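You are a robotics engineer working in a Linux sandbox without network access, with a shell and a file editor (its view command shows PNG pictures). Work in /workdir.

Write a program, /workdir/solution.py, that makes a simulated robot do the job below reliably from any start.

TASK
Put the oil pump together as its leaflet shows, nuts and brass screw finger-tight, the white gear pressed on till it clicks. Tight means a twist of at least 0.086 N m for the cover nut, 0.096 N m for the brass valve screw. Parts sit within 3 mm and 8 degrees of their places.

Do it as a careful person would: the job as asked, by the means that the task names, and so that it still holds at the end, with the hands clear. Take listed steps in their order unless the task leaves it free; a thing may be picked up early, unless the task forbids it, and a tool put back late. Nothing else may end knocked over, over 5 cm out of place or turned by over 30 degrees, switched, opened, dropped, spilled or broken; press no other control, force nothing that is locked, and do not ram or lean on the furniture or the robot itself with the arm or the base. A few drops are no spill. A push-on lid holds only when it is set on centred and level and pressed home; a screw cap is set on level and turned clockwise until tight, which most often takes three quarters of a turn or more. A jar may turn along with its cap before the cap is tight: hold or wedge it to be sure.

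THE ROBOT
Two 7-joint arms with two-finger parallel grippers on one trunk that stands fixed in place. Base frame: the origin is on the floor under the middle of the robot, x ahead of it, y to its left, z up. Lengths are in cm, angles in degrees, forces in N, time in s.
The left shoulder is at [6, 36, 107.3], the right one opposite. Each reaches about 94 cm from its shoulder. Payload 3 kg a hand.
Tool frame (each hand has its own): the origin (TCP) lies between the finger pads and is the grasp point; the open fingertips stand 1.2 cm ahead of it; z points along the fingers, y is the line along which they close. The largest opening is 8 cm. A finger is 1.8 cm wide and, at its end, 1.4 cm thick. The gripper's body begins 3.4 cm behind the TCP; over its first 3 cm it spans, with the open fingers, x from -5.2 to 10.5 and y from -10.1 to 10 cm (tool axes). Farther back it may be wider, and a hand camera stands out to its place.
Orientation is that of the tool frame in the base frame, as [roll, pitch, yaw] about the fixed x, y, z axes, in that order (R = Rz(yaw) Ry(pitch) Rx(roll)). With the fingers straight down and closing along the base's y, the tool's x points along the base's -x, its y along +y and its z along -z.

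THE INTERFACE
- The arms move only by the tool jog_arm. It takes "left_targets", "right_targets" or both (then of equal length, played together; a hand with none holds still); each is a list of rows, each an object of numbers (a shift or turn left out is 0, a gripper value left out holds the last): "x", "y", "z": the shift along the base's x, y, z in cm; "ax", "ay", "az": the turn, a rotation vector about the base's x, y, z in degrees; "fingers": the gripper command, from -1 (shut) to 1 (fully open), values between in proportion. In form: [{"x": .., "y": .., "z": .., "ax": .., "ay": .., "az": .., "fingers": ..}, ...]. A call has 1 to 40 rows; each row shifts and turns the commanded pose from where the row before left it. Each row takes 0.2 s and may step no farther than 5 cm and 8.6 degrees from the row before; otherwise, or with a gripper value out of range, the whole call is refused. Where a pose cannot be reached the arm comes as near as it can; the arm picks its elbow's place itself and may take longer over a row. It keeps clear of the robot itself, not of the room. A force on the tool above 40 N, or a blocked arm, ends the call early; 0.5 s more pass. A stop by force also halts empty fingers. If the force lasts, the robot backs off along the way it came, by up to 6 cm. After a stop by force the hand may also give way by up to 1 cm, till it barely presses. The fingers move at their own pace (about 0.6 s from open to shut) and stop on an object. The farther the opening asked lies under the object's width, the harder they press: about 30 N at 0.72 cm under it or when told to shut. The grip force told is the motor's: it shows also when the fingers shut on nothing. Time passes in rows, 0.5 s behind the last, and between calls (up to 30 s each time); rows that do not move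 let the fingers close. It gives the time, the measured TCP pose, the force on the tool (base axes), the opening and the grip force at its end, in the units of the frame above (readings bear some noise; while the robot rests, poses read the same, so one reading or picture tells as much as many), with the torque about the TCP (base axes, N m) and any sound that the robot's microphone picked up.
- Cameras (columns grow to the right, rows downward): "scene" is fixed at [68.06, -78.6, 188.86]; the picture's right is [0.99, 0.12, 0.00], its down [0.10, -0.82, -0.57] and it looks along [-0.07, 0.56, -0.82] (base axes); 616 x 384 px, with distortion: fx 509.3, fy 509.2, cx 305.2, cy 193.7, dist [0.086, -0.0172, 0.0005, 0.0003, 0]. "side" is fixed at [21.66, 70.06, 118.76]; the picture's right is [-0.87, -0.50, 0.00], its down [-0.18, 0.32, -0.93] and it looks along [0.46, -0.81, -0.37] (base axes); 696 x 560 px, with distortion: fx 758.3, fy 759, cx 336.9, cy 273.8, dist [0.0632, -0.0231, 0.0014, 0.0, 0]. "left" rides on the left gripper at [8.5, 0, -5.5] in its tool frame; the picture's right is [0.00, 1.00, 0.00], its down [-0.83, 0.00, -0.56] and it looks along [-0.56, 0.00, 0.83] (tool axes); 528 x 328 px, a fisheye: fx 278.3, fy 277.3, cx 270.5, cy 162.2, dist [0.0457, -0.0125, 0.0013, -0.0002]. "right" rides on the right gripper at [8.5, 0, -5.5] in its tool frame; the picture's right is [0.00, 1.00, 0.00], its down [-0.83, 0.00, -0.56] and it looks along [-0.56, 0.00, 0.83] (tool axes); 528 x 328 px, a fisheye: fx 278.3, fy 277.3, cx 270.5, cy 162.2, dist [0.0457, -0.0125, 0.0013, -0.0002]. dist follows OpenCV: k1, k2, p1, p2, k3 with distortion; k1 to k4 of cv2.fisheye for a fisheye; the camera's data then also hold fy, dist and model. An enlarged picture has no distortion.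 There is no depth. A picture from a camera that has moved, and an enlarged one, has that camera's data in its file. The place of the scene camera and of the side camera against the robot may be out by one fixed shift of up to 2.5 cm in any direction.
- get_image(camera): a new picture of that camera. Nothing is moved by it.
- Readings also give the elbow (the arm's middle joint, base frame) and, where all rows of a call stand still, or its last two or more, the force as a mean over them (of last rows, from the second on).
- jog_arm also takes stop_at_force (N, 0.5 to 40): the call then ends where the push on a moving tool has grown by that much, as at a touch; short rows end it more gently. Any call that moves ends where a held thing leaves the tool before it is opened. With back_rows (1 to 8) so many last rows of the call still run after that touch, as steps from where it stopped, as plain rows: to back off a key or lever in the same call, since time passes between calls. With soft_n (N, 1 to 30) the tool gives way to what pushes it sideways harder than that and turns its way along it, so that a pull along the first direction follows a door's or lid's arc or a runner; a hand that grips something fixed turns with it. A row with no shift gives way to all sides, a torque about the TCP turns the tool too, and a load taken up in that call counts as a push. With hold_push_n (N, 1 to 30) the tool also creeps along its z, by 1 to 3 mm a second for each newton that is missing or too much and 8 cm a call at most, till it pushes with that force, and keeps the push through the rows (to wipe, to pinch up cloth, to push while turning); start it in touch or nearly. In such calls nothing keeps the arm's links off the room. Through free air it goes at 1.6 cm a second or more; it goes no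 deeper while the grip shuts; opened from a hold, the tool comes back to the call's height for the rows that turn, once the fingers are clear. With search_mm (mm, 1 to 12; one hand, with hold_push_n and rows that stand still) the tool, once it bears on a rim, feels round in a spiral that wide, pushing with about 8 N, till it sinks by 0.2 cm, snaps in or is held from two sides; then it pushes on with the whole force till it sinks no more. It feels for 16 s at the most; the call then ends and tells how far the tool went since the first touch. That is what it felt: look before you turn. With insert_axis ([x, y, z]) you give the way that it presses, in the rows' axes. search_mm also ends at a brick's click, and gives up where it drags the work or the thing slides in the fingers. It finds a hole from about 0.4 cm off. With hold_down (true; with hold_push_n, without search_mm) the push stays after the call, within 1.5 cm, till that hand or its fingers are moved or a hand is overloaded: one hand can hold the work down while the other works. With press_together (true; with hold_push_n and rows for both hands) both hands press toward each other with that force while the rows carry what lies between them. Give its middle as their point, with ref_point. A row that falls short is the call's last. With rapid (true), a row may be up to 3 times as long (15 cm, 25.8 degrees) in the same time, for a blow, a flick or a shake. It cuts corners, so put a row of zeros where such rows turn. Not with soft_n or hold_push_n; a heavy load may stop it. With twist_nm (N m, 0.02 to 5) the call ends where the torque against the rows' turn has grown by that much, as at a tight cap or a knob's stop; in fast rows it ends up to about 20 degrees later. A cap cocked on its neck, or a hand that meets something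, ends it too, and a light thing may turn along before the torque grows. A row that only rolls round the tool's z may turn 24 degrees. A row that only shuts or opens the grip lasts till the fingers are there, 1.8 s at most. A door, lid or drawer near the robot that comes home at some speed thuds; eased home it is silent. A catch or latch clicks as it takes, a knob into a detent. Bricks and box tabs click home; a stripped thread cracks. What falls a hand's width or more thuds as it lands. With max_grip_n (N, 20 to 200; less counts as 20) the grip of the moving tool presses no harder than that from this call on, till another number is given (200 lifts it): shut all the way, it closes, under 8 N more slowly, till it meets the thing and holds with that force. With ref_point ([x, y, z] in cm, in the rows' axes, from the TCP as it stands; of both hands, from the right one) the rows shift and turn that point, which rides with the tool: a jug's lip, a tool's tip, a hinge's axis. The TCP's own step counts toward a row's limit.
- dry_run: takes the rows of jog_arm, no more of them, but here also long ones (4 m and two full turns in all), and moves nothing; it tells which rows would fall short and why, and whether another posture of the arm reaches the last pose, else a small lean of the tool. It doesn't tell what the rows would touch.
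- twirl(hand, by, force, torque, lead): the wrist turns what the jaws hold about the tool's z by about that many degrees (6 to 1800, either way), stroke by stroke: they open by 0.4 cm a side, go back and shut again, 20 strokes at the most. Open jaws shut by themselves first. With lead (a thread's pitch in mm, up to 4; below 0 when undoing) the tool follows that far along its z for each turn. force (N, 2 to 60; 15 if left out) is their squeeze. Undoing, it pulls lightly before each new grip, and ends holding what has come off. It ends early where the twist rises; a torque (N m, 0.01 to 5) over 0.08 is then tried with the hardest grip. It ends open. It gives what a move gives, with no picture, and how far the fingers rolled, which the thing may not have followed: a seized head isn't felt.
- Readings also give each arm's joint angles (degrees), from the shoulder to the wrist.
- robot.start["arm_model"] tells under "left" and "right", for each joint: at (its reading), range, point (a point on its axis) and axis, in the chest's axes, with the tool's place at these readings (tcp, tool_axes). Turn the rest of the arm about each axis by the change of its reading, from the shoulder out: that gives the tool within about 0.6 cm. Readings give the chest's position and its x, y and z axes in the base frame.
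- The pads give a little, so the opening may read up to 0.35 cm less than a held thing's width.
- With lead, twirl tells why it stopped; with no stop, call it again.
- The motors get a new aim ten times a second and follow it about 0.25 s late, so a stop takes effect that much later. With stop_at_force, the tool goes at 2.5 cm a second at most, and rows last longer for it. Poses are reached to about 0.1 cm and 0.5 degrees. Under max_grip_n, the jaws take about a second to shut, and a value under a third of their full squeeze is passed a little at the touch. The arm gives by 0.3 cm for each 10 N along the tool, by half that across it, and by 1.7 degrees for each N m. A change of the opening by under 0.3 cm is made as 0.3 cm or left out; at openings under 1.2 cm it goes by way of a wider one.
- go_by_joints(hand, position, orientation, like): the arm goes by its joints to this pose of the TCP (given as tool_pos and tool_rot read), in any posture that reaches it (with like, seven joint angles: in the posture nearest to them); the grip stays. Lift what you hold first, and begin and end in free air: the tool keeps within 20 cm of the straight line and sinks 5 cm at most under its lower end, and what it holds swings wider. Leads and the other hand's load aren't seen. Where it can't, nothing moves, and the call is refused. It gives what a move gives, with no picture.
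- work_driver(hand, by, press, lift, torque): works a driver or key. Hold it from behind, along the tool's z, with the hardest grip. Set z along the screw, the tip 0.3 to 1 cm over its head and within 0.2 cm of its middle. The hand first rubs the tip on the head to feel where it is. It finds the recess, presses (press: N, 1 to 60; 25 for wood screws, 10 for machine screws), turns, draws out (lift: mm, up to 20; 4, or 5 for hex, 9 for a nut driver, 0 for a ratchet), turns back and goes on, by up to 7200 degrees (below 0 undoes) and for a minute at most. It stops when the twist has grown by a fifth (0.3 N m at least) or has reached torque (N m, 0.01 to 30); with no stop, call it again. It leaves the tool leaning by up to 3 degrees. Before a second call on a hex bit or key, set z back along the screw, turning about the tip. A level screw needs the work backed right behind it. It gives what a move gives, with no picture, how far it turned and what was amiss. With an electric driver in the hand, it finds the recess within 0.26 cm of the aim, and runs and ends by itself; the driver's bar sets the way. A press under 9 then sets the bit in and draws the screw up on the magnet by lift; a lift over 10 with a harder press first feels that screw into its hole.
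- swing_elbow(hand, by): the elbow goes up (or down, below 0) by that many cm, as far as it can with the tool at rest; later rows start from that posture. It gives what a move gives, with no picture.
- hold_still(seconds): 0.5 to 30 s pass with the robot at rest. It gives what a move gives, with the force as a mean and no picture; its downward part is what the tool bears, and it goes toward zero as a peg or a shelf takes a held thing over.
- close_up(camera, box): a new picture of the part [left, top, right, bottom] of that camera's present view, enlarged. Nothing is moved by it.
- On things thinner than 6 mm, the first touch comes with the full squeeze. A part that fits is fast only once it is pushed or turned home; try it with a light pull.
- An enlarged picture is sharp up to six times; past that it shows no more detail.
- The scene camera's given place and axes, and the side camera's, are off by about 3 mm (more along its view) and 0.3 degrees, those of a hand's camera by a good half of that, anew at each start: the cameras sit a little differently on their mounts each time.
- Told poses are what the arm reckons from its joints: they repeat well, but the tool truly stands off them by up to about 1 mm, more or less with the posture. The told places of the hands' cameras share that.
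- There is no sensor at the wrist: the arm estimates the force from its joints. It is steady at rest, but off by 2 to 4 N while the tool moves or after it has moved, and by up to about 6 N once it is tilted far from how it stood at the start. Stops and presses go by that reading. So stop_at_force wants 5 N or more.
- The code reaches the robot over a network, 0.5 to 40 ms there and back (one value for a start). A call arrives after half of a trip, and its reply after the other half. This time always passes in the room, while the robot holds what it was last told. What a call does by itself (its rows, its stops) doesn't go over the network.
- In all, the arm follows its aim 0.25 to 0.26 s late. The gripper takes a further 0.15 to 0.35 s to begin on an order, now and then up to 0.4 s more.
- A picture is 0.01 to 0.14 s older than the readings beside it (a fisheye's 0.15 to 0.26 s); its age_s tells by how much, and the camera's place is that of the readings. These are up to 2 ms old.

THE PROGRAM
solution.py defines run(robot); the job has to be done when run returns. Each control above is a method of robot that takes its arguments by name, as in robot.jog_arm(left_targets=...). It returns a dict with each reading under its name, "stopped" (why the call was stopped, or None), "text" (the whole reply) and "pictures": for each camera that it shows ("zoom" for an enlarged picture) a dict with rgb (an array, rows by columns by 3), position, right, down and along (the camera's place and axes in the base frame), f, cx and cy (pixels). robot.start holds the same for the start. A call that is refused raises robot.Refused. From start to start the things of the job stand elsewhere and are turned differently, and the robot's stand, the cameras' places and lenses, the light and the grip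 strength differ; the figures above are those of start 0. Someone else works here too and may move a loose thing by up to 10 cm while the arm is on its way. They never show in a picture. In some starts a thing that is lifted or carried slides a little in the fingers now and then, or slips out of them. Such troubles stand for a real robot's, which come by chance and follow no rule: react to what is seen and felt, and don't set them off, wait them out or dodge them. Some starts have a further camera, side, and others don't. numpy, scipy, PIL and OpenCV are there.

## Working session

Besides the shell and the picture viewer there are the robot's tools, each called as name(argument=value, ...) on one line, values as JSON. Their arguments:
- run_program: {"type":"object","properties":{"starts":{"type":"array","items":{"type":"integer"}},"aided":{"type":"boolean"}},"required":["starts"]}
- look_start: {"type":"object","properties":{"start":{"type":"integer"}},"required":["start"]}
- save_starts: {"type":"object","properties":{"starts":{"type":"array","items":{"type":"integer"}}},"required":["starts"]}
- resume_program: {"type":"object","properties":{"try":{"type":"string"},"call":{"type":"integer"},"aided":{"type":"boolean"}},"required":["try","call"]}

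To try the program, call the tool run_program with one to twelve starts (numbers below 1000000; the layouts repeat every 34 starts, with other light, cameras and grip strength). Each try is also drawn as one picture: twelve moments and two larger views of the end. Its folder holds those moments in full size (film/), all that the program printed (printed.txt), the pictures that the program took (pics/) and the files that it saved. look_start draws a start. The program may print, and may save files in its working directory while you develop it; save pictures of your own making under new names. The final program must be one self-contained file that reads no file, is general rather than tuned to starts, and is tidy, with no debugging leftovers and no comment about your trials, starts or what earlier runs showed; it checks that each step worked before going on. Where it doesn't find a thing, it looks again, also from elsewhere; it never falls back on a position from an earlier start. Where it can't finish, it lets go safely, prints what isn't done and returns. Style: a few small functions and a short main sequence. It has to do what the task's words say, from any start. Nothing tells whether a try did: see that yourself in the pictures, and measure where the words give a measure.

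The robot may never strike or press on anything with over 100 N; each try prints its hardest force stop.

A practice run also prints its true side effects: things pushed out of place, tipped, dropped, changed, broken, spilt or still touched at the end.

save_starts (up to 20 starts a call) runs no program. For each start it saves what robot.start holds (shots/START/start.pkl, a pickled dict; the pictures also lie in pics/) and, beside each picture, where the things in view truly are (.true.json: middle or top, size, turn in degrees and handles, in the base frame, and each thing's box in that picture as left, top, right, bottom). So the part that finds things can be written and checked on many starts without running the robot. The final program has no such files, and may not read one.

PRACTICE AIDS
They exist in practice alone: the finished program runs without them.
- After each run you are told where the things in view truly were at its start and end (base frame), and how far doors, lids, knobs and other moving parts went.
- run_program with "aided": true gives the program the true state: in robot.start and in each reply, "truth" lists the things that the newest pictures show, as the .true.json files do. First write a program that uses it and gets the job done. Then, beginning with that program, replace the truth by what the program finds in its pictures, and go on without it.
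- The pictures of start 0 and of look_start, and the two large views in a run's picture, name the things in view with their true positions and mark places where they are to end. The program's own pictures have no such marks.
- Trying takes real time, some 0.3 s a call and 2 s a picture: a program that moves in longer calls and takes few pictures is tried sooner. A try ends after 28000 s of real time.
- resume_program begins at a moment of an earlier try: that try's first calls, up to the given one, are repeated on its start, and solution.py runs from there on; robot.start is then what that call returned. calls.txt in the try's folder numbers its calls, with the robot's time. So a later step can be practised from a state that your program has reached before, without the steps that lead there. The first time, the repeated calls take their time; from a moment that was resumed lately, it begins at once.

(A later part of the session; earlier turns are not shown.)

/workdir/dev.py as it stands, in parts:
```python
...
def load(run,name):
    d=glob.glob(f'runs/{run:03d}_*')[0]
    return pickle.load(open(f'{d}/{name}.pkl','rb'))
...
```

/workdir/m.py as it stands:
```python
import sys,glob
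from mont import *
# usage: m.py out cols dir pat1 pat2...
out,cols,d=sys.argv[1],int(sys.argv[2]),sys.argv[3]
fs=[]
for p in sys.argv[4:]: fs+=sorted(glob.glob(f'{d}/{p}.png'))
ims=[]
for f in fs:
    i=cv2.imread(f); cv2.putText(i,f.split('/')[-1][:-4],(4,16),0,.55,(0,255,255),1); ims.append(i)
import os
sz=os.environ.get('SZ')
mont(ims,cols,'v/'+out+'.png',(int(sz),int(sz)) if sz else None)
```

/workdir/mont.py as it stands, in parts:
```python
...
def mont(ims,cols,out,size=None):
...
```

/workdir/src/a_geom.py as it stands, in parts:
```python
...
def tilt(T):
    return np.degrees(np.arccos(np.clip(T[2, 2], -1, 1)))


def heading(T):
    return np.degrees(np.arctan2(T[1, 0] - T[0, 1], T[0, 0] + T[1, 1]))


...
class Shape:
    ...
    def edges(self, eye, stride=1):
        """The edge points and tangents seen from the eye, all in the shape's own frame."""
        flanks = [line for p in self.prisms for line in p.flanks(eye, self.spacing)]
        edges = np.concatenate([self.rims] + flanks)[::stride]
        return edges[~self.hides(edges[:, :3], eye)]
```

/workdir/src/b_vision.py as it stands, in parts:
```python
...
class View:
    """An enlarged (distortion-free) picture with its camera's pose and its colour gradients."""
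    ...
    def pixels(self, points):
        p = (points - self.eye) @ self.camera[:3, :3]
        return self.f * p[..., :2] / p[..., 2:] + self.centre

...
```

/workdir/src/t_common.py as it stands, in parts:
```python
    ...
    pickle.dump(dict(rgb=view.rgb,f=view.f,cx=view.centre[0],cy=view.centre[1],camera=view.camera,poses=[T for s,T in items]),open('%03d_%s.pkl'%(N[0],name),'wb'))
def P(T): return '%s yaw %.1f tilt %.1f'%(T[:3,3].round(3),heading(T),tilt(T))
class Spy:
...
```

```bash
cd /workdir; cat starts.txt | head -150; cat src/t4.py; ls shots/0 shots/0/pics runs/016_start0; cat mont.py
```

```text
== start 0 ['scene', 'right', 'left', 'side'] [64.5, 20.12, 102.27] [52.16, -22.02, 106.03] [0.0, 0.01, 107.29]
   blue relief spring   [77.8, 14.0, 76.1] [1.2, 1.2, 1.9] 37.0 0 [75.2, 77.1]
   brass valve screw    [65.6, 12.1, 76.1] [2.2, 1.9, 1.9] -55.0 0 [75.2, 77.1]
   cover nut            [66.6, -9.0, 75.7] [1.7, 1.7, 1.1] 40.0 0 [75.2, 76.3]
   cover nut            [83.7, -35.7, 74.8] [1.7, 1.7, 1.1] 64.0 102 [73.8, 75.7]
   inner rotor          [74.9, 28.8, 74.7] [2.8, 2.8, 1.4] -81.0 0 [74.0, 75.4]
   oil pump body        [75.7, -5.0, 78.2] [14.6, 11.2, 6.1] -90.0 0 [75.2, 81.3]
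   oil pump leaflet     [93.1, -5.0, 87.3] [42.0, 19.3, 26.5] -90.0 0 [74.0, 100.5]
   outer rotor          [62.7, -18.0, 75.9] [4.2, 4.2, 1.4] -109.0 0 [75.2, 76.6]
   pump cover           [74.5, -23.8, 76.0] [5.5, 9.3, 1.7] 123.0 0 [75.2, 76.9]
   pump shaft           [77.0, 21.5, 78.3] [1.2, 1.2, 6.2] -90.0 0 [75.2, 81.4]
   relief plunger       [76.7, 6.2, 76.1] [1.2, 1.2, 1.8] -119.0 0 [75.2, 77.0]
   white drive gear     [63.2, -32.1, 75.9] [5.0, 5.0, 1.4] -116.0 0 [75.2, 76.6]
== start 1 ['scene', 'right', 'left', 'side'] [53.02, 17.08, 101.13] [55.81, -39.48, 107.39] [0.01, 0.0, 107.31]
   blue inlet camshaft  [70.2, -66.5, 77.4] [14.4, 5.1, 5.1] -90.0 0 [74.9, 80.0]
   blue relief spring   [77.9, 27.1, 74.9] [1.2, 1.2, 1.9] -164.0 0 [74.0, 75.9]
   brass valve screw    [65.0, -6.0, 76.1] [2.2, 1.9, 1.9] 30.0 0 [75.2, 77.1]
   bucket tappet        [48.7, -62.5, 75.1] [2.6, 2.6, 2.2] -90.0 0 [74.0, 76.2]
   bucket tappet        [54.5, -62.5, 75.1] [2.6, 2.6, 2.2] -90.0 0 [74.0, 76.2]
   camshaft rest        [66.0, -67.3, 75.5] [13.2, 13.2, 3.1] -90.0 0 [74.0, 77.1]
   cover nut            [66.4, -29.2, 75.7] [1.7, 1.7, 1.1] 39.0 0 [75.2, 76.3]
   cover nut            [72.5, -30.2, 75.7] [1.7, 1.7, 1.1] -128.0 0 [75.2, 76.3]
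   inner rotor          [69.6, 14.5, 75.9] [2.8, 2.8, 1.4] -49.0 0 [75.2, 76.6]
   oil pump body        [75.7, -5.0, 78.2] [14.6, 11.2, 6.1] -90.0 0 [75.2, 81.3]
   outer rotor          [65.5, -16.4, 75.9] [4.2, 4.2, 1.4] -44.0 0 [75.2, 76.6]
   pump cover           [74.9, -21.1, 76.0] [5.5, 9.3, 1.7] -88.0 0 [75.2, 76.9]
   pump shaft           [77.0, 21.5, 78.3] [1.2, 1.2, 6.2] -90.0 0 [75.2, 81.4]
   red exhaust camshaft [61.8, -66.5, 77.4] [14.4, 5.1, 5.1] -90.0 0 [74.9, 80.0]
   relief plunger       [67.2, -0.8, 76.1] [1.2, 1.2, 1.8] -55.0 0 [75.2, 77.0]
   white drive gear     [68.7, -38.3, 75.3] [5.0, 5.0, 1.4] 45.0 15 [73.7, 76.9]
== start 2 ['scene', 'right', 'left', 'side'] [33.54, 67.71, 100.17] [57.88, -21.65, 109.78] [-0.0, 0.0, 107.3]
   blue relief spring   [68.2, 21.7, 76.1] [1.2, 1.2, 1.9] 107.0 0 [75.2, 77.1]
   brass valve screw    [91.8, 31.6, 74.9] [2.2, 1.9, 1.9] -22.0 0 [74.0, 75.9]
   cover nut            [76.3, -33.2, 74.5] [1.7, 1.7, 1.1] -123.0 0 [74.0, 75.1]
   cover nut            [78.7, -23.9, 75.7] [1.7, 1.7, 1.1] -67.0 0 [75.2, 76.3]
   inner rotor          [69.4, 9.7, 75.9] [2.8, 2.8, 1.4] 161.0 0 [75.2, 76.6]
   outer rotor          [75.5, 19.5, 75.9] [4.2, 4.2, 1.4] -176.0 0 [75.2, 76.6]
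   pump cover           [75.5, -15.0, 76.0] [5.5, 9.3, 1.7] -143.0 0 [75.2, 76.9]
   pump shaft           [82.0, 31.5, 78.3] [1.2, 1.2, 6.2] -90.0 0 [75.2, 81.4]
   relief plunger       [84.1, 22.2, 76.1] [1.2, 1.2, 1.8] -174.0 0 [75.2, 77.0]
   white drive gear     [68.9, -3.9, 75.9] [5.0, 5.0, 1.4] -107.0 0 [75.2, 76.6]
== start 3 ['scene', 'right', 'left', 'side'] [58.13, 17.13, 100.88] [53.98, -33.67, 100.34] [-0.0, 0.0, 107.29]
   blue relief spring   [66.1, 9.7, 76.1] [1.2, 1.2, 1.9] -38.0 0 [75.2, 77.1]
   brass valve screw    [71.4, 9.6, 76.1] [2.2, 1.9, 1.9] -59.0 0 [75.2, 77.1]
   bucket tappet        [48.7, -67.5, 75.1] [2.6, 2.6, 2.2] -90.0 0 [74.0, 76.2]
   bucket tappet        [54.5, -67.5, 75.1] [2.6, 2.6, 2.2] -90.0 0 [74.0, 76.2]
   cover nut            [63.2, -43.6, 74.5] [1.7, 1.7, 1.1] 53.0 0 [74.0, 75.1]
   cover nut            [81.2, -42.4, 74.5] [1.7, 1.7, 1.1] -121.0 0 [74.0, 75.1]
   inner rotor          [71.5, 15.2, 75.9] [2.8, 2.8, 1.4] 47.0 0 [75.2, 76.6]
   oil pump body        [75.7, -10.0, 78.2] [14.6, 11.2, 6.1] -90.0 0 [75.2, 81.3]
   outer rotor          [86.6, 17.6, 74.7] [4.2, 4.2, 1.4] -44.0 0 [74.0, 75.4]
   pump cover           [73.9, -22.8, 76.0] [5.5, 9.3, 1.7] 71.0 0 [75.2, 76.9]
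   pump shaft           [77.0, 16.5, 78.3] [1.2, 1.2, 6.2] -90.0 0 [75.2, 81.4]
   red exhaust camshaft [61.8, -71.5, 77.4] [14.4, 5.1, 5.1] -90.0 0 [74.9, 80.0]
   relief plunger       [61.7, -7.6, 74.9] [1.2, 1.2, 1.8] 85.0 0 [74.0, 75.8]
   white drive gear     [70.8, -34.4, 75.9] [5.0, 5.0, 1.4] 132.0 0 [75.2, 76.6]
== start 4 ['scene', 'right', 'left', 'side'] [49.12, 19.68, 100.79] [58.94, -20.26, 103.25] [-0.02, -0.0, 107.28]
   blue relief spring   [78.2, 15.3, 74.9] [1.2, 1.2, 1.9] -25.0 0 [74.0, 75.9]
   brass valve screw    [72.9, 22.4, 74.9] [2.2, 1.9, 1.9] -126.0 0 [74.0, 75.9]
   cover nut            [61.8, -37.8, 75.7] [1.7, 1.7, 1.1] 151.0 0 [75.2, 76.3]
   cover nut            [67.9, -23.2, 75.7] [1.7, 1.7, 1.1] -91.0 0 [75.2, 76.3]
   inner rotor          [59.2, 12.2, 75.9] [2.8, 2.8, 1.4] -126.0 0 [75.2, 76.6]
   oil pump body        [70.7, -10.0, 78.2] [14.6, 11.2, 6.1] -90.0 0 [75.2, 81.3]
   oil pump leaflet     [88.1, -10.0, 87.3] [42.0, 19.3, 26.5] -90.0 0 [74.0, 100.5]
   outer rotor          [66.4, 5.3, 75.9] [4.2, 4.2, 1.4] -62.0 0 [75.2, 76.6]
   pump cover           [69.7, -31.2, 76.0] [5.5, 9.3, 1.7] -145.0 0 [75.2, 76.9]
   pump shaft           [72.0, 16.5, 78.3] [1.2, 1.2, 6.2] -90.0 0 [75.2, 81.4]
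   relief plunger       [67.2, 19.6, 76.1] [1.2, 1.2, 1.8] -19.0 0 [75.2, 77.0]
   white drive gear     [60.2, -9.4, 75.9] [5.0, 5.0, 1.4] 24.0 0 [75.2, 76.6]
== start 5 ['scene', 'right', 'left', 'side'] [54.33, 9.84, 103.16] [47.34, -38.38, 99.99] [0.01, 0.0, 107.31]
   blue relief spring   [68.8, 11.5, 76.1] [1.2, 1.2, 1.9] 46.0 0 [75.2, 77.1]
   brass valve screw    [62.2, -9.8, 76.1] [2.2, 1.9, 1.9] 79.0 0 [75.2, 77.1]
   bucket tappet        [43.7, -72.5, 75.1] [2.6, 2.6, 2.2] -90.0 0 [74.0, 76.2]
   bucket tappet        [49.5, -72.5, 75.1] [2.6, 2.6, 2.2] -90.0 0 [74.0, 76.2]
   cover nut            [58.1, -42.0, 75.7] [1.7, 1.7, 1.1] 5.0 0 [75.2, 76.3]
   cover nut            [84.0, -43.6, 74.5] [1.7, 1.7, 1.1] 115.0 0 [74.0, 75.1]
   inner rotor          [74.5, 3.8, 75.9] [2.8, 2.8, 1.4] -107.0 0 [75.2, 76.6]
   oil pump body        [70.7, -15.0, 78.2] [14.6, 11.2, 6.1] -90.0 0 [75.2, 81.3]
   outer rotor          [65.4, 4.9, 75.9] [4.2, 4.2, 1.4] -56.0 0 [75.2, 76.6]
   pump cover           [66.2, -31.0, 76.0] [5.5, 9.3, 1.7] 76.0 0 [75.2, 76.9]
   pump shaft           [72.0, 11.5, 78.3] [1.2, 1.2, 6.2] -90.0 0 [75.2, 81.4]
   red exhaust camshaft [56.8, -76.5, 77.4] [14.4, 5.1, 5.1] -90.0 0 [74.9, 80.0]
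   relief plunger       [56.7, -5.8, 74.9] [1.2, 1.2, 1.8] 133.0 0 [74.0, 75.8]
   white drive gear     [66.7, -43.1, 75.9] [5.0, 5.0, 1.4] 168.0 0 [75.2, 76.6]
== start 6 ['scene', 'right', 'left', 'side'] [53.93, 21.79, 100.93] [63.79, -28.75, 102.89] [-0.01, -0.0, 107.29]
   blue inlet camshaft  [65.2, -66.5, 77.4] [14.4, 5.1, 5.1] -90.0 0 [74.9, 80.0]
   blue relief spring   [65.1, 19.6, 76.1] [1.2, 1.2, 1.9] 149.0 0 [75.2, 77.1]
   brass valve screw    [59.9, -5.7, 76.1] [2.2, 1.9, 1.9] -29.0 0 [75.2, 77.1]
   cover nut            [68.9, -43.9, 74.5] [1.7, 1.7, 1.1] 90.0 0 [74.0, 75.1]
   cover nut            [72.7, -32.8, 75.7] [1.7, 1.7, 1.1] -25.0 0 [75.2, 76.3]
   inner rotor          [59.1, 12.1, 75.9] [2.8, 2.8, 1.4] -78.0 0 [75.2, 76.6]
   oil pump body        [70.7, -5.0, 78.2] [14.6, 11.2, 6.1] -90.0 0 [75.2, 81.3]
   oil pump leaflet     [87.9, -7.9, 87.3] [42.0, 19.3, 26.5] -89.0 0 [74.0, 100.5]
   outer rotor          [68.1, 14.1, 75.9] [4.2, 4.2, 1.4] -161.0 0 [75.2, 76.6]
   pump cover           [67.5, -22.8, 76.0] [5.5, 9.3, 1.7] -98.0 0 [75.2, 76.9]
   pump shaft           [72.0, 21.5, 78.3] [1.2, 1.2, 6.2] -90.0 0 [75.2, 81.4]
   relief plunger       [69.9, 6.5, 76.1] [1.2, 1.2, 1.8] 14.0 0 [75.2, 77.0]
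   white drive gear     [66.6, -31.4, 75.9] [5.0, 5.0, 1.4] -169.0 0 [75.2, 76.6]
== start 7 ['scene', 'right', 'left', 'side'] [62.41, 16.0, 109.73] [45.96, -33.66, 108.85] [0.0, 0.01, 107.3]
   blue relief spring   [80.3, 1.4, 76.1] [1.2, 1.2, 1.9] 7.0 0 [75.2, 77.1]
   brass valve screw    [74.8, -2.7, 76.1] [2.2, 1.9, 1.9] 107.0 0 [75.2, 77.1]
   cover nut            [71.4, -50.5, 74.5] [1.7, 1.7, 1.1] 163.0 0 [74.0, 75.1]
   cover nut            [84.2, -25.3, 75.7] [1.7, 1.7, 1.1] -112.0 0 [75.2, 76.3]
   inner rotor          [88.7, 17.0, 75.1] [2.8, 2.8, 1.4] -49.0 90 [73.1, 77.1]
   outer rotor          [75.5, 8.1, 75.9] [4.2, 4.2, 1.4] -71.0 0 [75.2, 76.6]
   pump cover           [72.3, -30.7, 76.0] [5.5, 9.3, 1.7] -2.0 0 [75.2, 76.9]
   pump shaft           [82.0, 11.5, 78.3] [1.2, 1.2, 6.2] -90.0 0 [75.2, 81.4]
   relief plunger       [81.8, 21.5, 74.9] [1.2, 1.2, 1.8] 156.0 0 [74.0, 75.8]
   white drive gear     [78.9, -40.5, 75.9] [5.0, 5.0, 1.4] -102.0 0 [75.2, 76.6]
== start 8 ['scene', 'right', 'left', 'side'] [49.11, 16.21, 104.63] [60.48, -30.72, 105.78] [-0.01, -0.01, 107.3]
   blue relief spring   [71.8, 7.9, 76.1] [1.2, 1.2, 1.9] 13.0 0 [75.2, 77.1]
   brass valve screw    [81.1, 20.5, 76.1] [2.2, 1.9, 1.9] -75.0 0 [75.2, 77.1]
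   bucket tappet        [54.5, -62.5, 75.1] [2.6, 2.6, 2.2] -90.0 0 [74.0, 76.2]
   cover nut            [66.5, -30.3, 75.7] [1.7, 1.7, 1.1] 22.0 0 [75.2, 76.3]
   cover nut            [68.0, -41.6, 74.5] [1.7, 1.7, 1.1] 125.0 0 [74.0, 75.1]
   inner rotor          [70.8, 28.4, 74.7] [2.8, 2.8, 1.4] -102.0 0 [74.0, 75.4]
   oil pump body        [75.7, -5.0, 78.2] [14.6, 11.2, 6.1] -90.0 0 [75.2, 81.3]
   outer rotor          [62.7, 19.5, 75.9] [4.2, 4.2, 1.4] -42.0 0 [75.2, 76.6]
   pump cover           [65.4, -18.4, 76.0] [5.5, 9.3, 1.7] -179.0 0 [75.2, 76.9]
   pump shaft           [77.0, 21.5, 78.3] [1.2, 1.2, 6.2] -90.0 0 [75.2, 81.4]
   relief plunger       [67.6, 3.9, 76.1] [1.2, 1.2, 1.8] 23.0 0 [75.2, 77.0]
   white drive gear     [75.7, -22.6, 75.9] [5.0, 5.0, 1.4] -29.0 0 [75.2, 76.6]
== start 9 ['scene', 'right', 'left', 'side'] [56.55, 20.67, 109.91] [51.18, -26.43, 108.39] [0.01, 0.0, 107.31]
   blue relief spring   [74.7, 5.5, 76.1] [1.2, 1.2, 1.9] 30.0 0 [75.2, 77.1]
   brass valve screw    [64.1, 8.1, 76.1] [2.2, 1.9, 1.9] 12.0 0 [75.2, 77.1]
   cover nut            [56.1, -7.9, 74.5] [1.7, 1.7, 1.1] -47.0 0 [74.0, 75.1]
   cover nut            [64.6, -42.4, 74.5] [1.7, 1.7, 1.1] 29.0 0 [74.0, 75.1]
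   inner rotor          [63.9, 27.8, 74.7] [2.8, 2.8, 1.4] 104.0 0 [74.0, 75.4]
   oil pump body        [70.7, -5.0, 78.2] [14.6, 11.2, 6.1] -90.0 0 [75.2, 81.3]
   outer rotor          [58.4, 16.8, 75.9] [4.2, 4.2, 1.4] -72.0 0 [75.2, 76.6]
   pump cover           [66.1, -22.2, 76.0] [5.5, 9.3, 1.7] -73.0 0 [75.2, 76.9]
   pump shaft           [72.0, 21.5, 78.3] [1.2, 1.2, 6.2] -90.0 0 [75.2, 81.4]
   relief plunger       [61.6, 0.6, 76.1] [1.2, 1.2, 1.8] 80.0 0 [75.2, 77.0]
   white drive gear     [72.2, -31.9, 75.9] [5.0, 5.0, 1.4] 155.0 0 [75.2, 76.6]
== start 10 ['scene', 'right', 'left', 'side'] [52.5, 18.82, 102.45] [52.41, -29.17, 103.2] [0.01, -0.0, 107.3]
   blue relief spring   [77.2, 2.4, 76.1] [1.2, 1.2, 1.9] 143.0 0 [75.2, 77.1]
   brass valve screw    [69.3, 3.0, 76.1] [2.2, 1.9, 1.9] -20.0 0 [75.2, 77.1]
   cover nut            [77.3, -29.5, 75.7] [1.7, 1.7, 1.1] -107.0 0 [75.2, 76.3]
   cover nut            [92.5, -37.9, 74.5] [1.7, 1.7, 1.1] 91.0 0 [74.0, 75.1]
   inner rotor          [83.6, 6.4, 75.9] [2.8, 2.8, 1.4] -154.0 0 [75.2, 76.6]
   oil pump body        [80.7, -10.0, 78.2] [14.6, 11.2, 6.1] -90.0 0 [75.2, 81.3]
   outer rotor          [77.2, 10.2, 75.9] [4.2, 4.2, 1.4] 78.0 0 [75.2, 76.6]
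   pump cover           [68.5, -17.5, 76.0] [5.5, 9.3, 1.7] -168.0 0 [75.2, 76.9]
   pump shaft           [82.0, 16.5, 78.3] [1.2, 1.2, 6.2] -90.0 0 [75.2, 81.4]
   relief plunger       [78.3, 16.7, 76.1] [1.2, 1.2, 1.8] 139.0 0 [75.2, 77.0]
   white drive gear     [70.5, -27.3, 75.9] [5.0, 5.0, 1.4] 104.0 0 [75.2, 76.6]
== start 11 ['scene', 'right', 'left', 'side'] [61.14, 20.31, 109.76] [59.4, -30.5, 102.85] [0.0, -0.0, 107.31]
   blue inlet camshaft  [70.2, -66.5, 77.4] [14.4, 5.1, 5.1] -90.0 0 [74.9, 80.0]
   blue relief spring   [74.3, 9.2, 76.1] [1.2, 1.2, 1.9] 130.0 0 [75.2, 77.1]
   brass valve screw    [83.8, 22.3, 74.9] [2.2, 1.9, 1.9] -176.0 0 [74.0, 75.9]

def keep(view,name,**k):
    cv2.imwrite(name+'.png',view.rgb[:,:,::-1])
    pickle.dump(dict(rgb=view.rgb,f=view.f,cx=view.centre[0],cy=view.centre[1],camera=view.camera,**k),open(name+'.pkl','wb'))
def cam_at(eye,yaw,lean):
    T=tool_at((0,0,0),yaw,lean); T[:3,3]=np.array(eye)-carry(T,CAMERA[:3,3]); return T
def run(robot):
    robot=Spy(robot); L,R=Hand(robot,'left'),Hand(robot,'right')
    tr=truths(robot)
    c=np.array(tr['pump shaft'][0]['centre'])-(1.3,26.5,0); c[2]=75.2
    for hand,s in((L,1),(R,-1)):
        hand.move(tool_at((42,s*45,105),0))
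    for hand,s in((L,1),(R,-1)):
        hand.move(cam_at((44,s*12,113),0,-5)); hand.rest()
        calibrate(hand)
        keep(hand.look(np.array((72,s*18,75.)),30),'over_'+hand.side)
        keep(hand.look(np.array((72,-5,75.)),50),'wide_'+hand.side)
        for k,y in enumerate((10,30)):
            hand.move(cam_at(c+(-13,s*y,25),0,-10)); hand.rest()
            keep(hand.look(c+(-2,s*y,0),16),'sv_%s%d'%(hand.side,k))
        hand.move(tool_at((42,s*45,105),0))
runs/016_start0:
001_cal.pkl
001_cal.png
002_cal.pkl
002_cal.png
003_cal.pkl
003_cal.png
004_cal.pkl
004_cal.png
calls.txt
film
film.png
over_left.pkl
over_left.png
over_right.pkl
over_right.png
pics
printed.txt
solution.py
sv_left0.pkl
sv_left0.png
sv_left1.pkl
sv_left1.png
sv_right0.pkl
sv_right0.png
sv_right1.pkl
sv_right1.png
wide_left.pkl
wide_left.png
wide_right.pkl
wide_right.png

shots/0:
pics
start.pkl

shots/0/pics:
000_left.json
000_left.png
000_left.true.json
000_right.json
000_right.png
000_right.true.json
000_scene.json
000_scene.png
000_scene.true.json
000_side.json
000_side.png
000_side.true.json
import sys,cv2,numpy as np,pickle
def mont(ims,cols,out,size=None):
    if size: ims=[cv2.resize(i,size,interpolation=cv2.INTER_AREA) for i in ims]
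    h=max(i.shape[0] for i in ims); w=max(i.shape[1] for i in ims)
    rows=(len(ims)+cols-1)//cols
    M=np.zeros((rows*h,cols*w,3),np.uint8)
    for k,i in enumerate(ims):
        M[k//cols*h:k//cols*h+i.shape[0],k%cols*w:k%cols*w+i.shape[1]]=i
    cv2.imwrite(out,M)
```

View /workdir/start0/pics/000_scene.png

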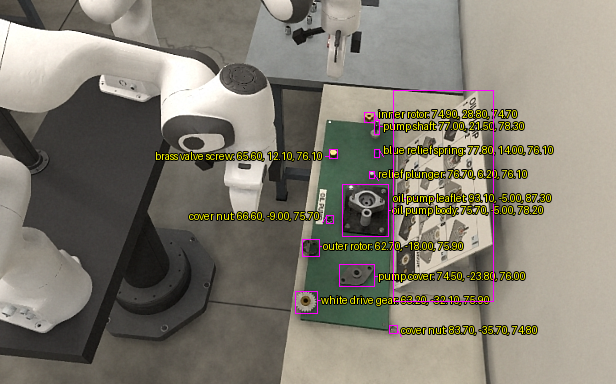

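```bash
cd /workdir; SZ=480 python3 m.py a 4 runs/016_start0 'wide*' 'over*' 'sv*'; SZ=480 python3 m.py b 4 runs/016_start7 'wide*' 'over*' 'sv*'
```

```text
(no output)
```

View /workdir/v/a.png

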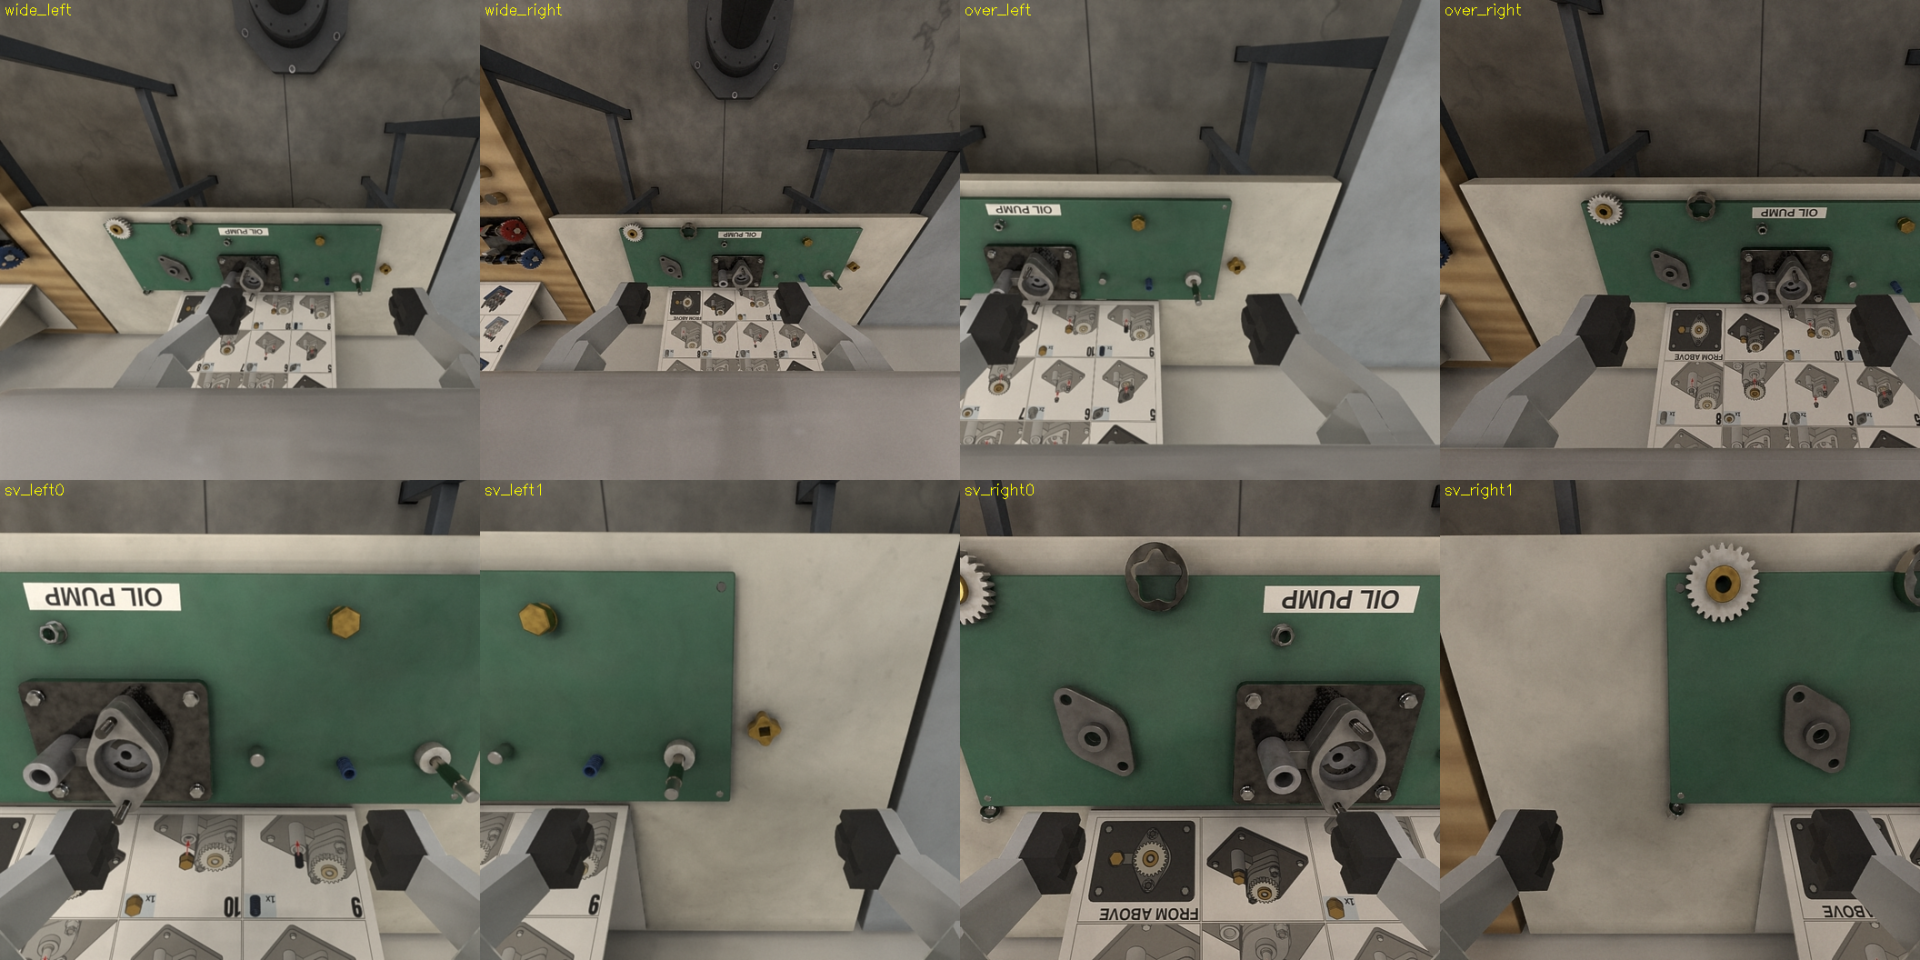

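View /workdir/v/b.png

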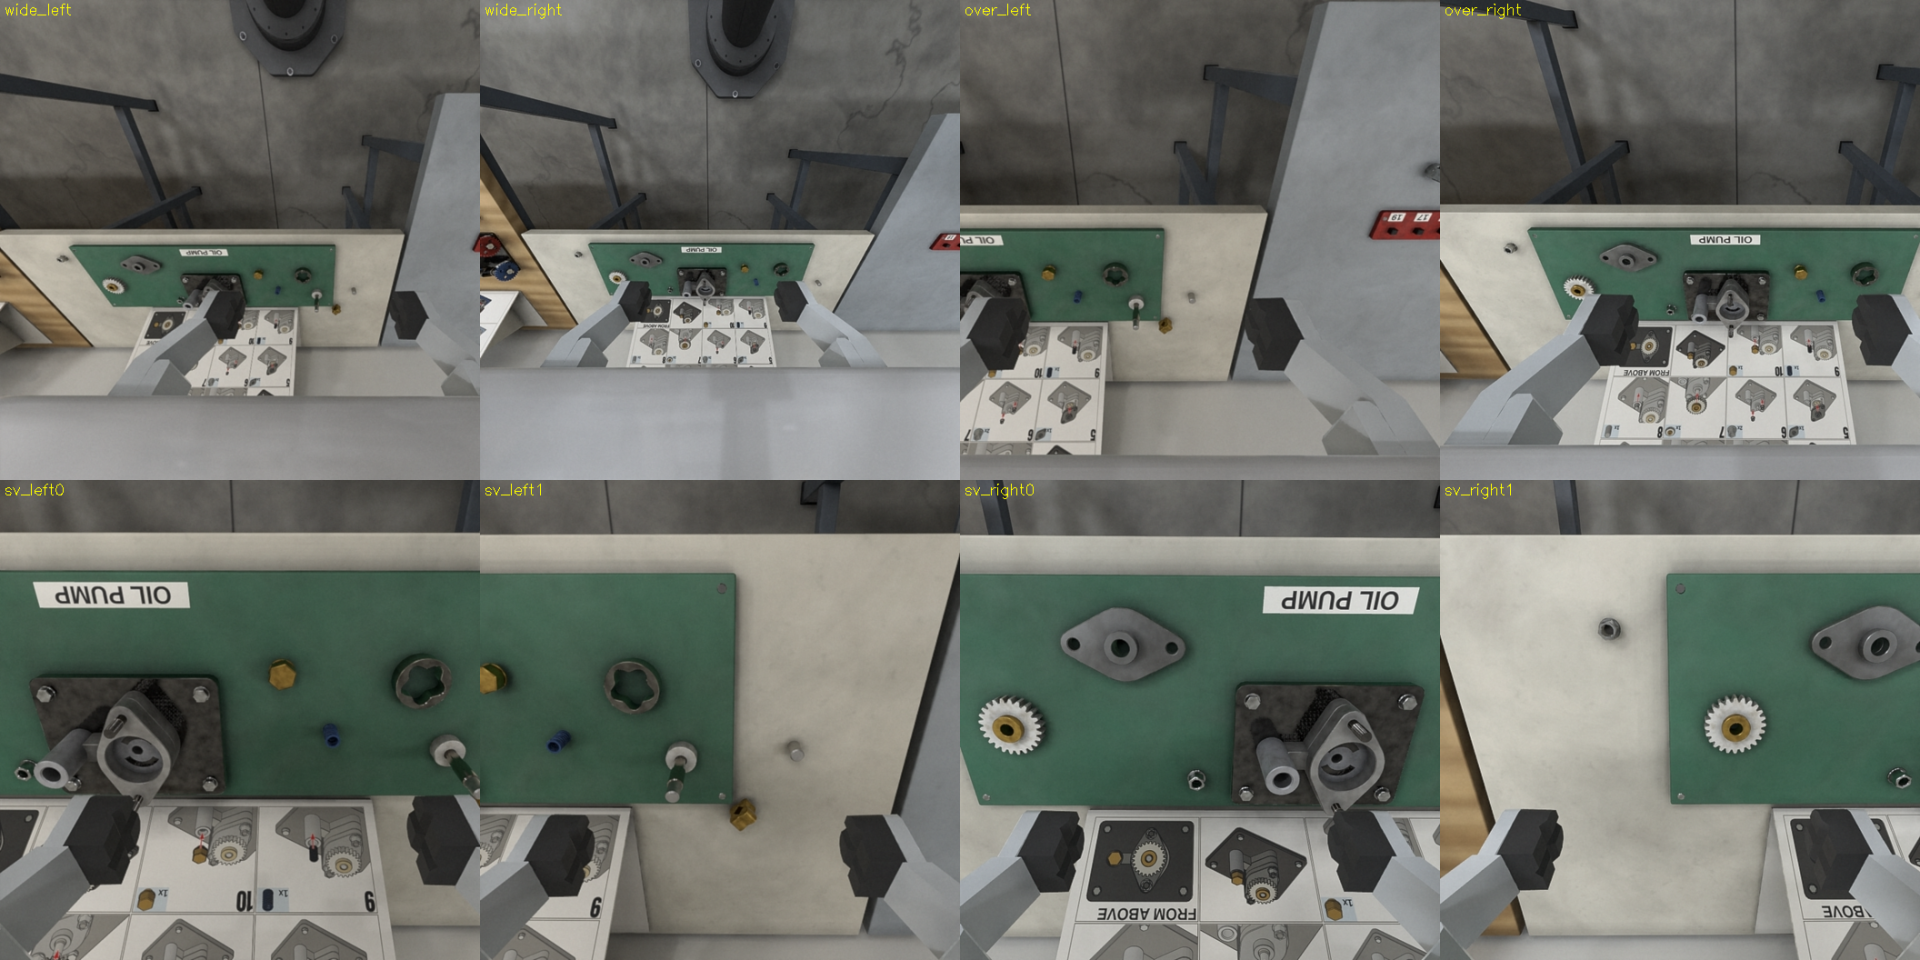

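```bash
cd /workdir; cat > lay.py <<'E'
import json,glob,numpy as np
L={}
for s in range(34):
    d={}
    for f in glob.glob(f'shots/{s}/pics/*.true.json'):
        j=json.load(open(f))
        for t in (j if isinstance(j,list) else j.get('things',j)):
            d[(t['name'],tuple(t['centre']))]=t
    L[s]=list(d.values())
if __name__=='__main__':
    print(L[0][0])
    import matplotlib; matplotlib.use('Agg'); import matplotlib.pyplot as plt
    col={'blue relief spring':'b','brass valve screw':'orange','cover nut':'k','inner rotor':'y','outer rotor':'m','pump cover':'gray','relief plunger':'c','white drive gear':'r'}
    plt.figure(figsize=(19,9))
    for s,ts in L.items():
        sh=[t for t in ts if t['name']=='pump shaft']
        bo=[t for t in ts if t['name']=='oil pump body']
        c=np.array(bo[0]['centre']) if bo else np.array(sh[0]['centre'])-(1.3,26.5,0)
        for t in ts:
            if t['name'] in col:
                p=np.array(t['centre'])-c
                plt.gca().add_patch(plt.Circle((-p[1],p[0]),min(t['size'][:2])/2,fill=False,color=col[t['name']],lw=3 if t.get('tilt',0)>3 else .7))
                plt.text(-p[1],p[0],str(s),fontsize=7,ha='center',va='center',color=col[t['name']])
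    plt.gca().add_patch(plt.Rectangle((-7.3,-5.6),14.6,11.2,fill=False))
    plt.gca().add_patch(plt.Rectangle((-31,-13),62,20,fill=False,color='g'))
    plt.gca().add_patch(plt.Rectangle((-21,7.8),42,19,fill=False,color='k'))
    plt.axis('equal'); plt.xlim(-42,42); plt.ylim(-18,18); plt.tight_layout(); plt.savefig('v/lay.png')
E
python3 lay.py
```

```text
{'name': 'outer rotor', 'centre': [62.7, -18.0, 75.9], 'size': [4.2, 4.2, 1.4], 'yaw': -109.0, 'tilt': 0, 'foot_top_z': [75.2, 76.6], 'box': [4, 61, 33, 96]}Traceback (most recent call last):
  File "/workdir/lay.py", line 12, in <module>
    import matplotlib; matplotlib.use('Agg'); import matplotlib.pyplot as plt
    ^^^^^^^^^^^^^^^^^
ModuleNotFoundError: No module named 'matplotlib'
```

```bash
cd /workdir; python3 - <<'E'
s=open('lay.py').read()
s=s[:s.index("if __name__")]+'''def centre(s):
    ts=L[s]
    sh=[t for t in ts if t['name']=='pump shaft']
    bo=[t for t in ts if t['name']=='oil pump body']
    return np.array(bo[0]['centre']) if bo else np.array(sh[0]['centre'])-(1.3,26.5,0)
if __name__=='__main__':
    import cv2
    col={'blue relief spring':(255,0,0),'brass valve screw':(0,140,255),'cover nut':(0,0,0),'inner rotor':(0,170,170),'outer rotor':(200,0,200),'pump cover':(130,130,130),'relief plunger':(200,170,0),'white drive gear':(0,0,255)}
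    k=22; im=np.full((36*k,84*k,3),255,np.uint8)
    px=lambda x,y:(int((42-y)*k),int((18-x)*k))
    for s,ts in L.items():
        c=centre(s)
        for t in ts:
            if t['name'] in col:
                p=np.array(t['centre'])-c
                cv2.circle(im,px(*p[:2]),int(min(t['size'][:2])/2*k),col[t['name']],4 if t['tilt']>3 else 1,cv2.LINE_AA)
                u=px(*p[:2]); cv2.putText(im,str(s),(u[0]-8,u[1]+4),0,.4,col[t['name']],1,cv2.LINE_AA)
    cv2.rectangle(im,px(-5.6,-7.3),px(5.6,7.3),(0,0,0),2); cv2.rectangle(im,px(-13,-31),px(7,31),(0,150,0),2); cv2.rectangle(im,px(7.8,-21),px(27,21),(0,0,0),2)
    cv2.imwrite('v/lay.png',im)
    for s in L: print(s,centre(s)[:2],[(t['name'],(np.array(t['centre'])-centre(s))[:2].round(1).tolist(),t['centre'][2],t['tilt']) for t in L[s] if t['name'] in col and t['tilt']>2])
'''
open('lay.py','w').write(s)
E
python3 lay.py
```

```text
0 [75.7 -5. ] [('cover nut', [8.0, -30.7], 74.8, 102)]
1 [75.7 -5. ] [('white drive gear', [-7.0, -33.3], 75.3, 15)]
2 [80.7  5. ] []
3 [ 75.7 -10. ] []
4 [ 70.7 -10. ] []
5 [ 70.7 -15. ] []
6 [70.7 -5. ] []
7 [ 80.7 -15. ] [('inner rotor', [8.0, 32.0], 75.1, 90)]
8 [75.7 -5. ] []
9 [70.7 -5. ] []
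10 [ 80.7 -10. ] []
11 [75.7 -5. ] []
12 [ 70.7 -10. ] []
13 [ 80.7 -10. ] []
14 [70.7 -5. ] [('outer rotor', [8.7, 25.1], 75.3, 19), ('white drive gear', [-8.8, -32.7], 75.4, 18)]
15 [80.7  5. ] []
16 [70.7 -5. ] []
17 [ 75.7 -10. ] []
18 [ 80.7 -15. ] [('pump cover', [-9.8, -34.0], 75.5, 12)]
19 [75.7 -5. ] [('pump cover', [-0.1, -33.7], 75.5, 11)]
20 [75.7 -5. ] []
21 [ 75.7 -10. ] []
22 [75.7 -5. ] []
23 [ 70.7 -10. ] [('inner rotor', [-15.0, 5.1], 75.1, 90)]
24 [65.7 -5. ] [('relief plunger', [6.9, 32.1], 74.6, 90), ('white drive gear', [-9.8, -33.5], 75.3, 14)]
25 [ 65.7 -10. ] []
26 [75.7 -5. ] []
27 [ 75.7 -10. ] []
28 [ 80.7 -10. ] []
29 [ 80.7 -10. ] [('outer rotor', [-13.9, 28.8], 75.6, 30)]
30 [80.7  0. ] [('cover nut', [-15.0, -14.6], 74.7, 96)]
31 [70.7 -5. ] [('cover nut', [-15.2, 4.0], 74.7, 101)]
32 [80.7  5. ] [('inner rotor', [-14.2, 0.8], 75.3, 45)]
33 [70.7 -5. ] []
```

View /workdir/v/lay.png

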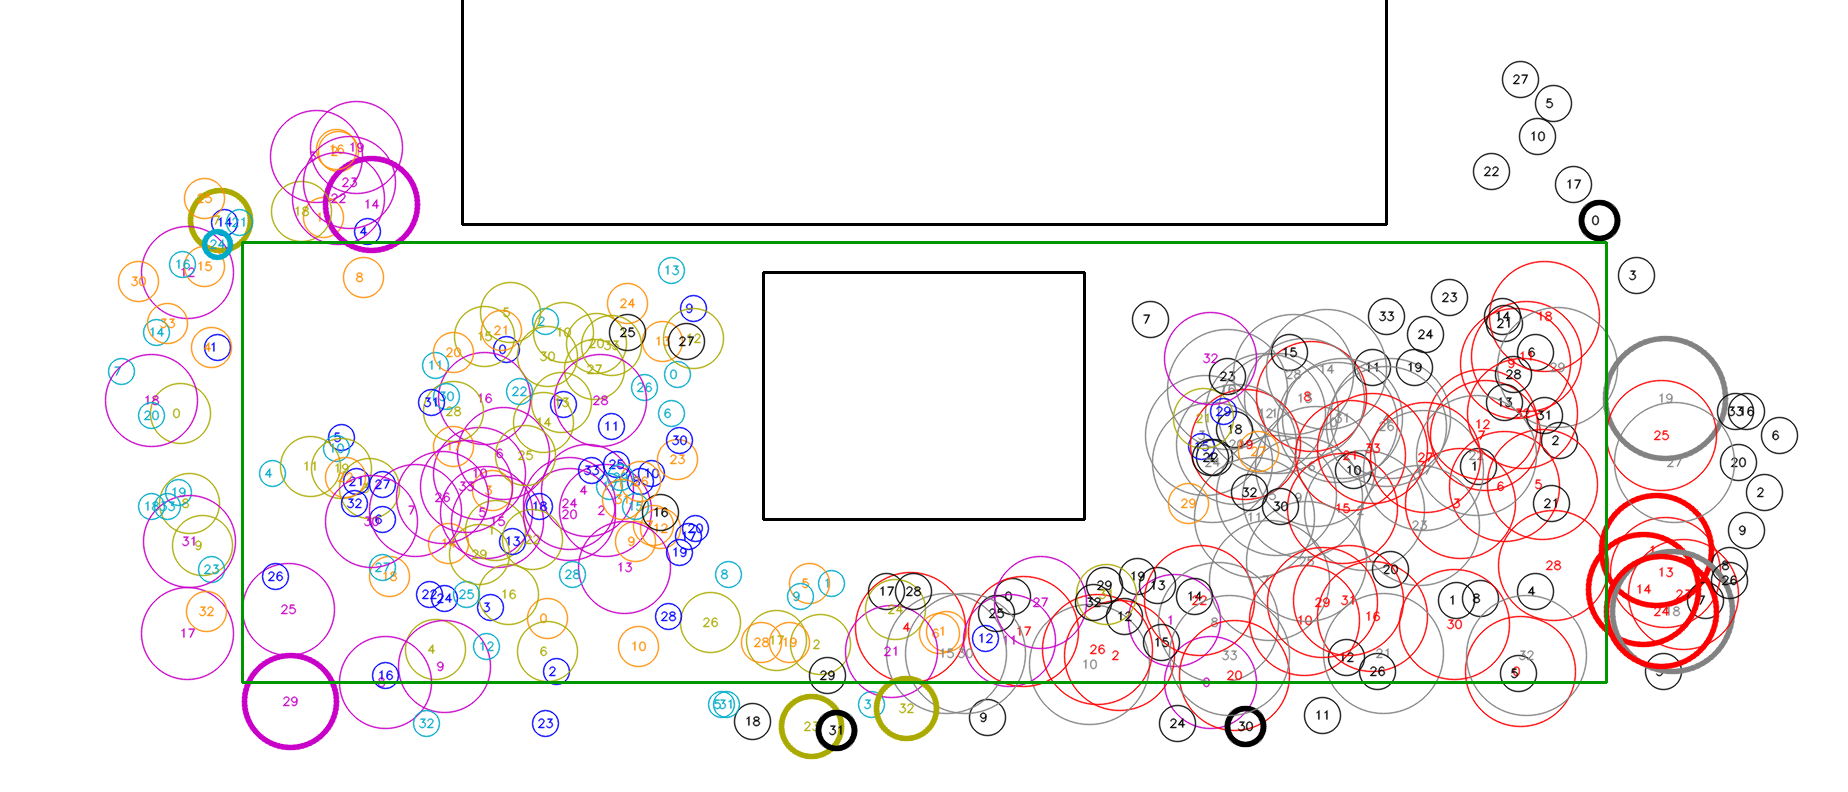

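```bash
cd /workdir; cat > lib.py <<'E'
import os; os.environ['OMP_NUM_THREADS']='1'; os.environ['OPENBLAS_NUM_THREADS']='1'
import pickle,glob,time,sys
for _p in os.environ.get('SRC','a_geom b_vision c_parts d_motion').split(): exec(open(f'/workdir/src/{_p}.py').read())
np.set_printoptions(precision=3, suppress=True, linewidth=170)
from mont import mont
def load(f):
    d=pickle.load(open(f,'rb')); v=View(d,d['camera']); v.d=d; return v
def overlay(view,items,k=1,col=(0,0,255)):
    im=cv2.resize(view.rgb[:,:,::-1],None,fx=k,fy=k,interpolation=cv2.INTER_CUBIC)
    for shape,T in items:
        px=view.edges(shape,T)[1]
        for u in px: cv2.circle(im,tuple(np.rint(((u+.5)*k-.5)*8).astype(int).tolist()),5,col,-1,cv2.LINE_AA,3)
    return im
def P(T): return '%s yaw %.1f tilt %.1f'%(T[:3,3].round(2),heading(T),tilt(T))
def ortho(view,z,x0,x1,y0,y1,k):
    X,Y=np.meshgrid(np.arange(x1,x0,-1/k),np.arange(y1,y0,-1/k),indexing='ij')
    px=view.pixels(np.stack([X,Y,np.full_like(X,z)],-1)).astype(np.float32)
    return cv2.remap(view.rgb[:,:,::-1].copy(),px,None,cv2.INTER_CUBIC)
E
cat > e1.py <<'E'
from lib import *
import lay
ims=[]
for s in (0,):
    c=lay.centre(s)
    for z in (75.2,74):
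      for n,y in (('sv_left1',28),('sv_left0',10),('sv_right1',-28)):
        v=load(f'runs/016_start{s}/{n}.pkl')
        im=ortho(v,z,c[0]-18,c[0]+26,c[1]+y-16,c[1]+y+16,20)
        for x in range(-18,26,2):
            r=int((26-x)*20); cv2.line(im,(0,r),(12,r),(0,255,255)); cv2.putText(im,str(x),(14,r+4),0,.4,(0,255,255))
            for yy in range(y-16,y+16,2): cv2.circle(im,(int((y+16-yy)*20),r),1,(0,0,255),-1)
        for yy in range(y-16,y+16,2):
            q=int((y+16-yy)*20); cv2.putText(im,str(yy),(q-8,14),0,.4,(0,255,255))
        ims.append(im)
mont(ims,3,'v/a.png')
E
python3 e1.py
```

```text
(no output)
```

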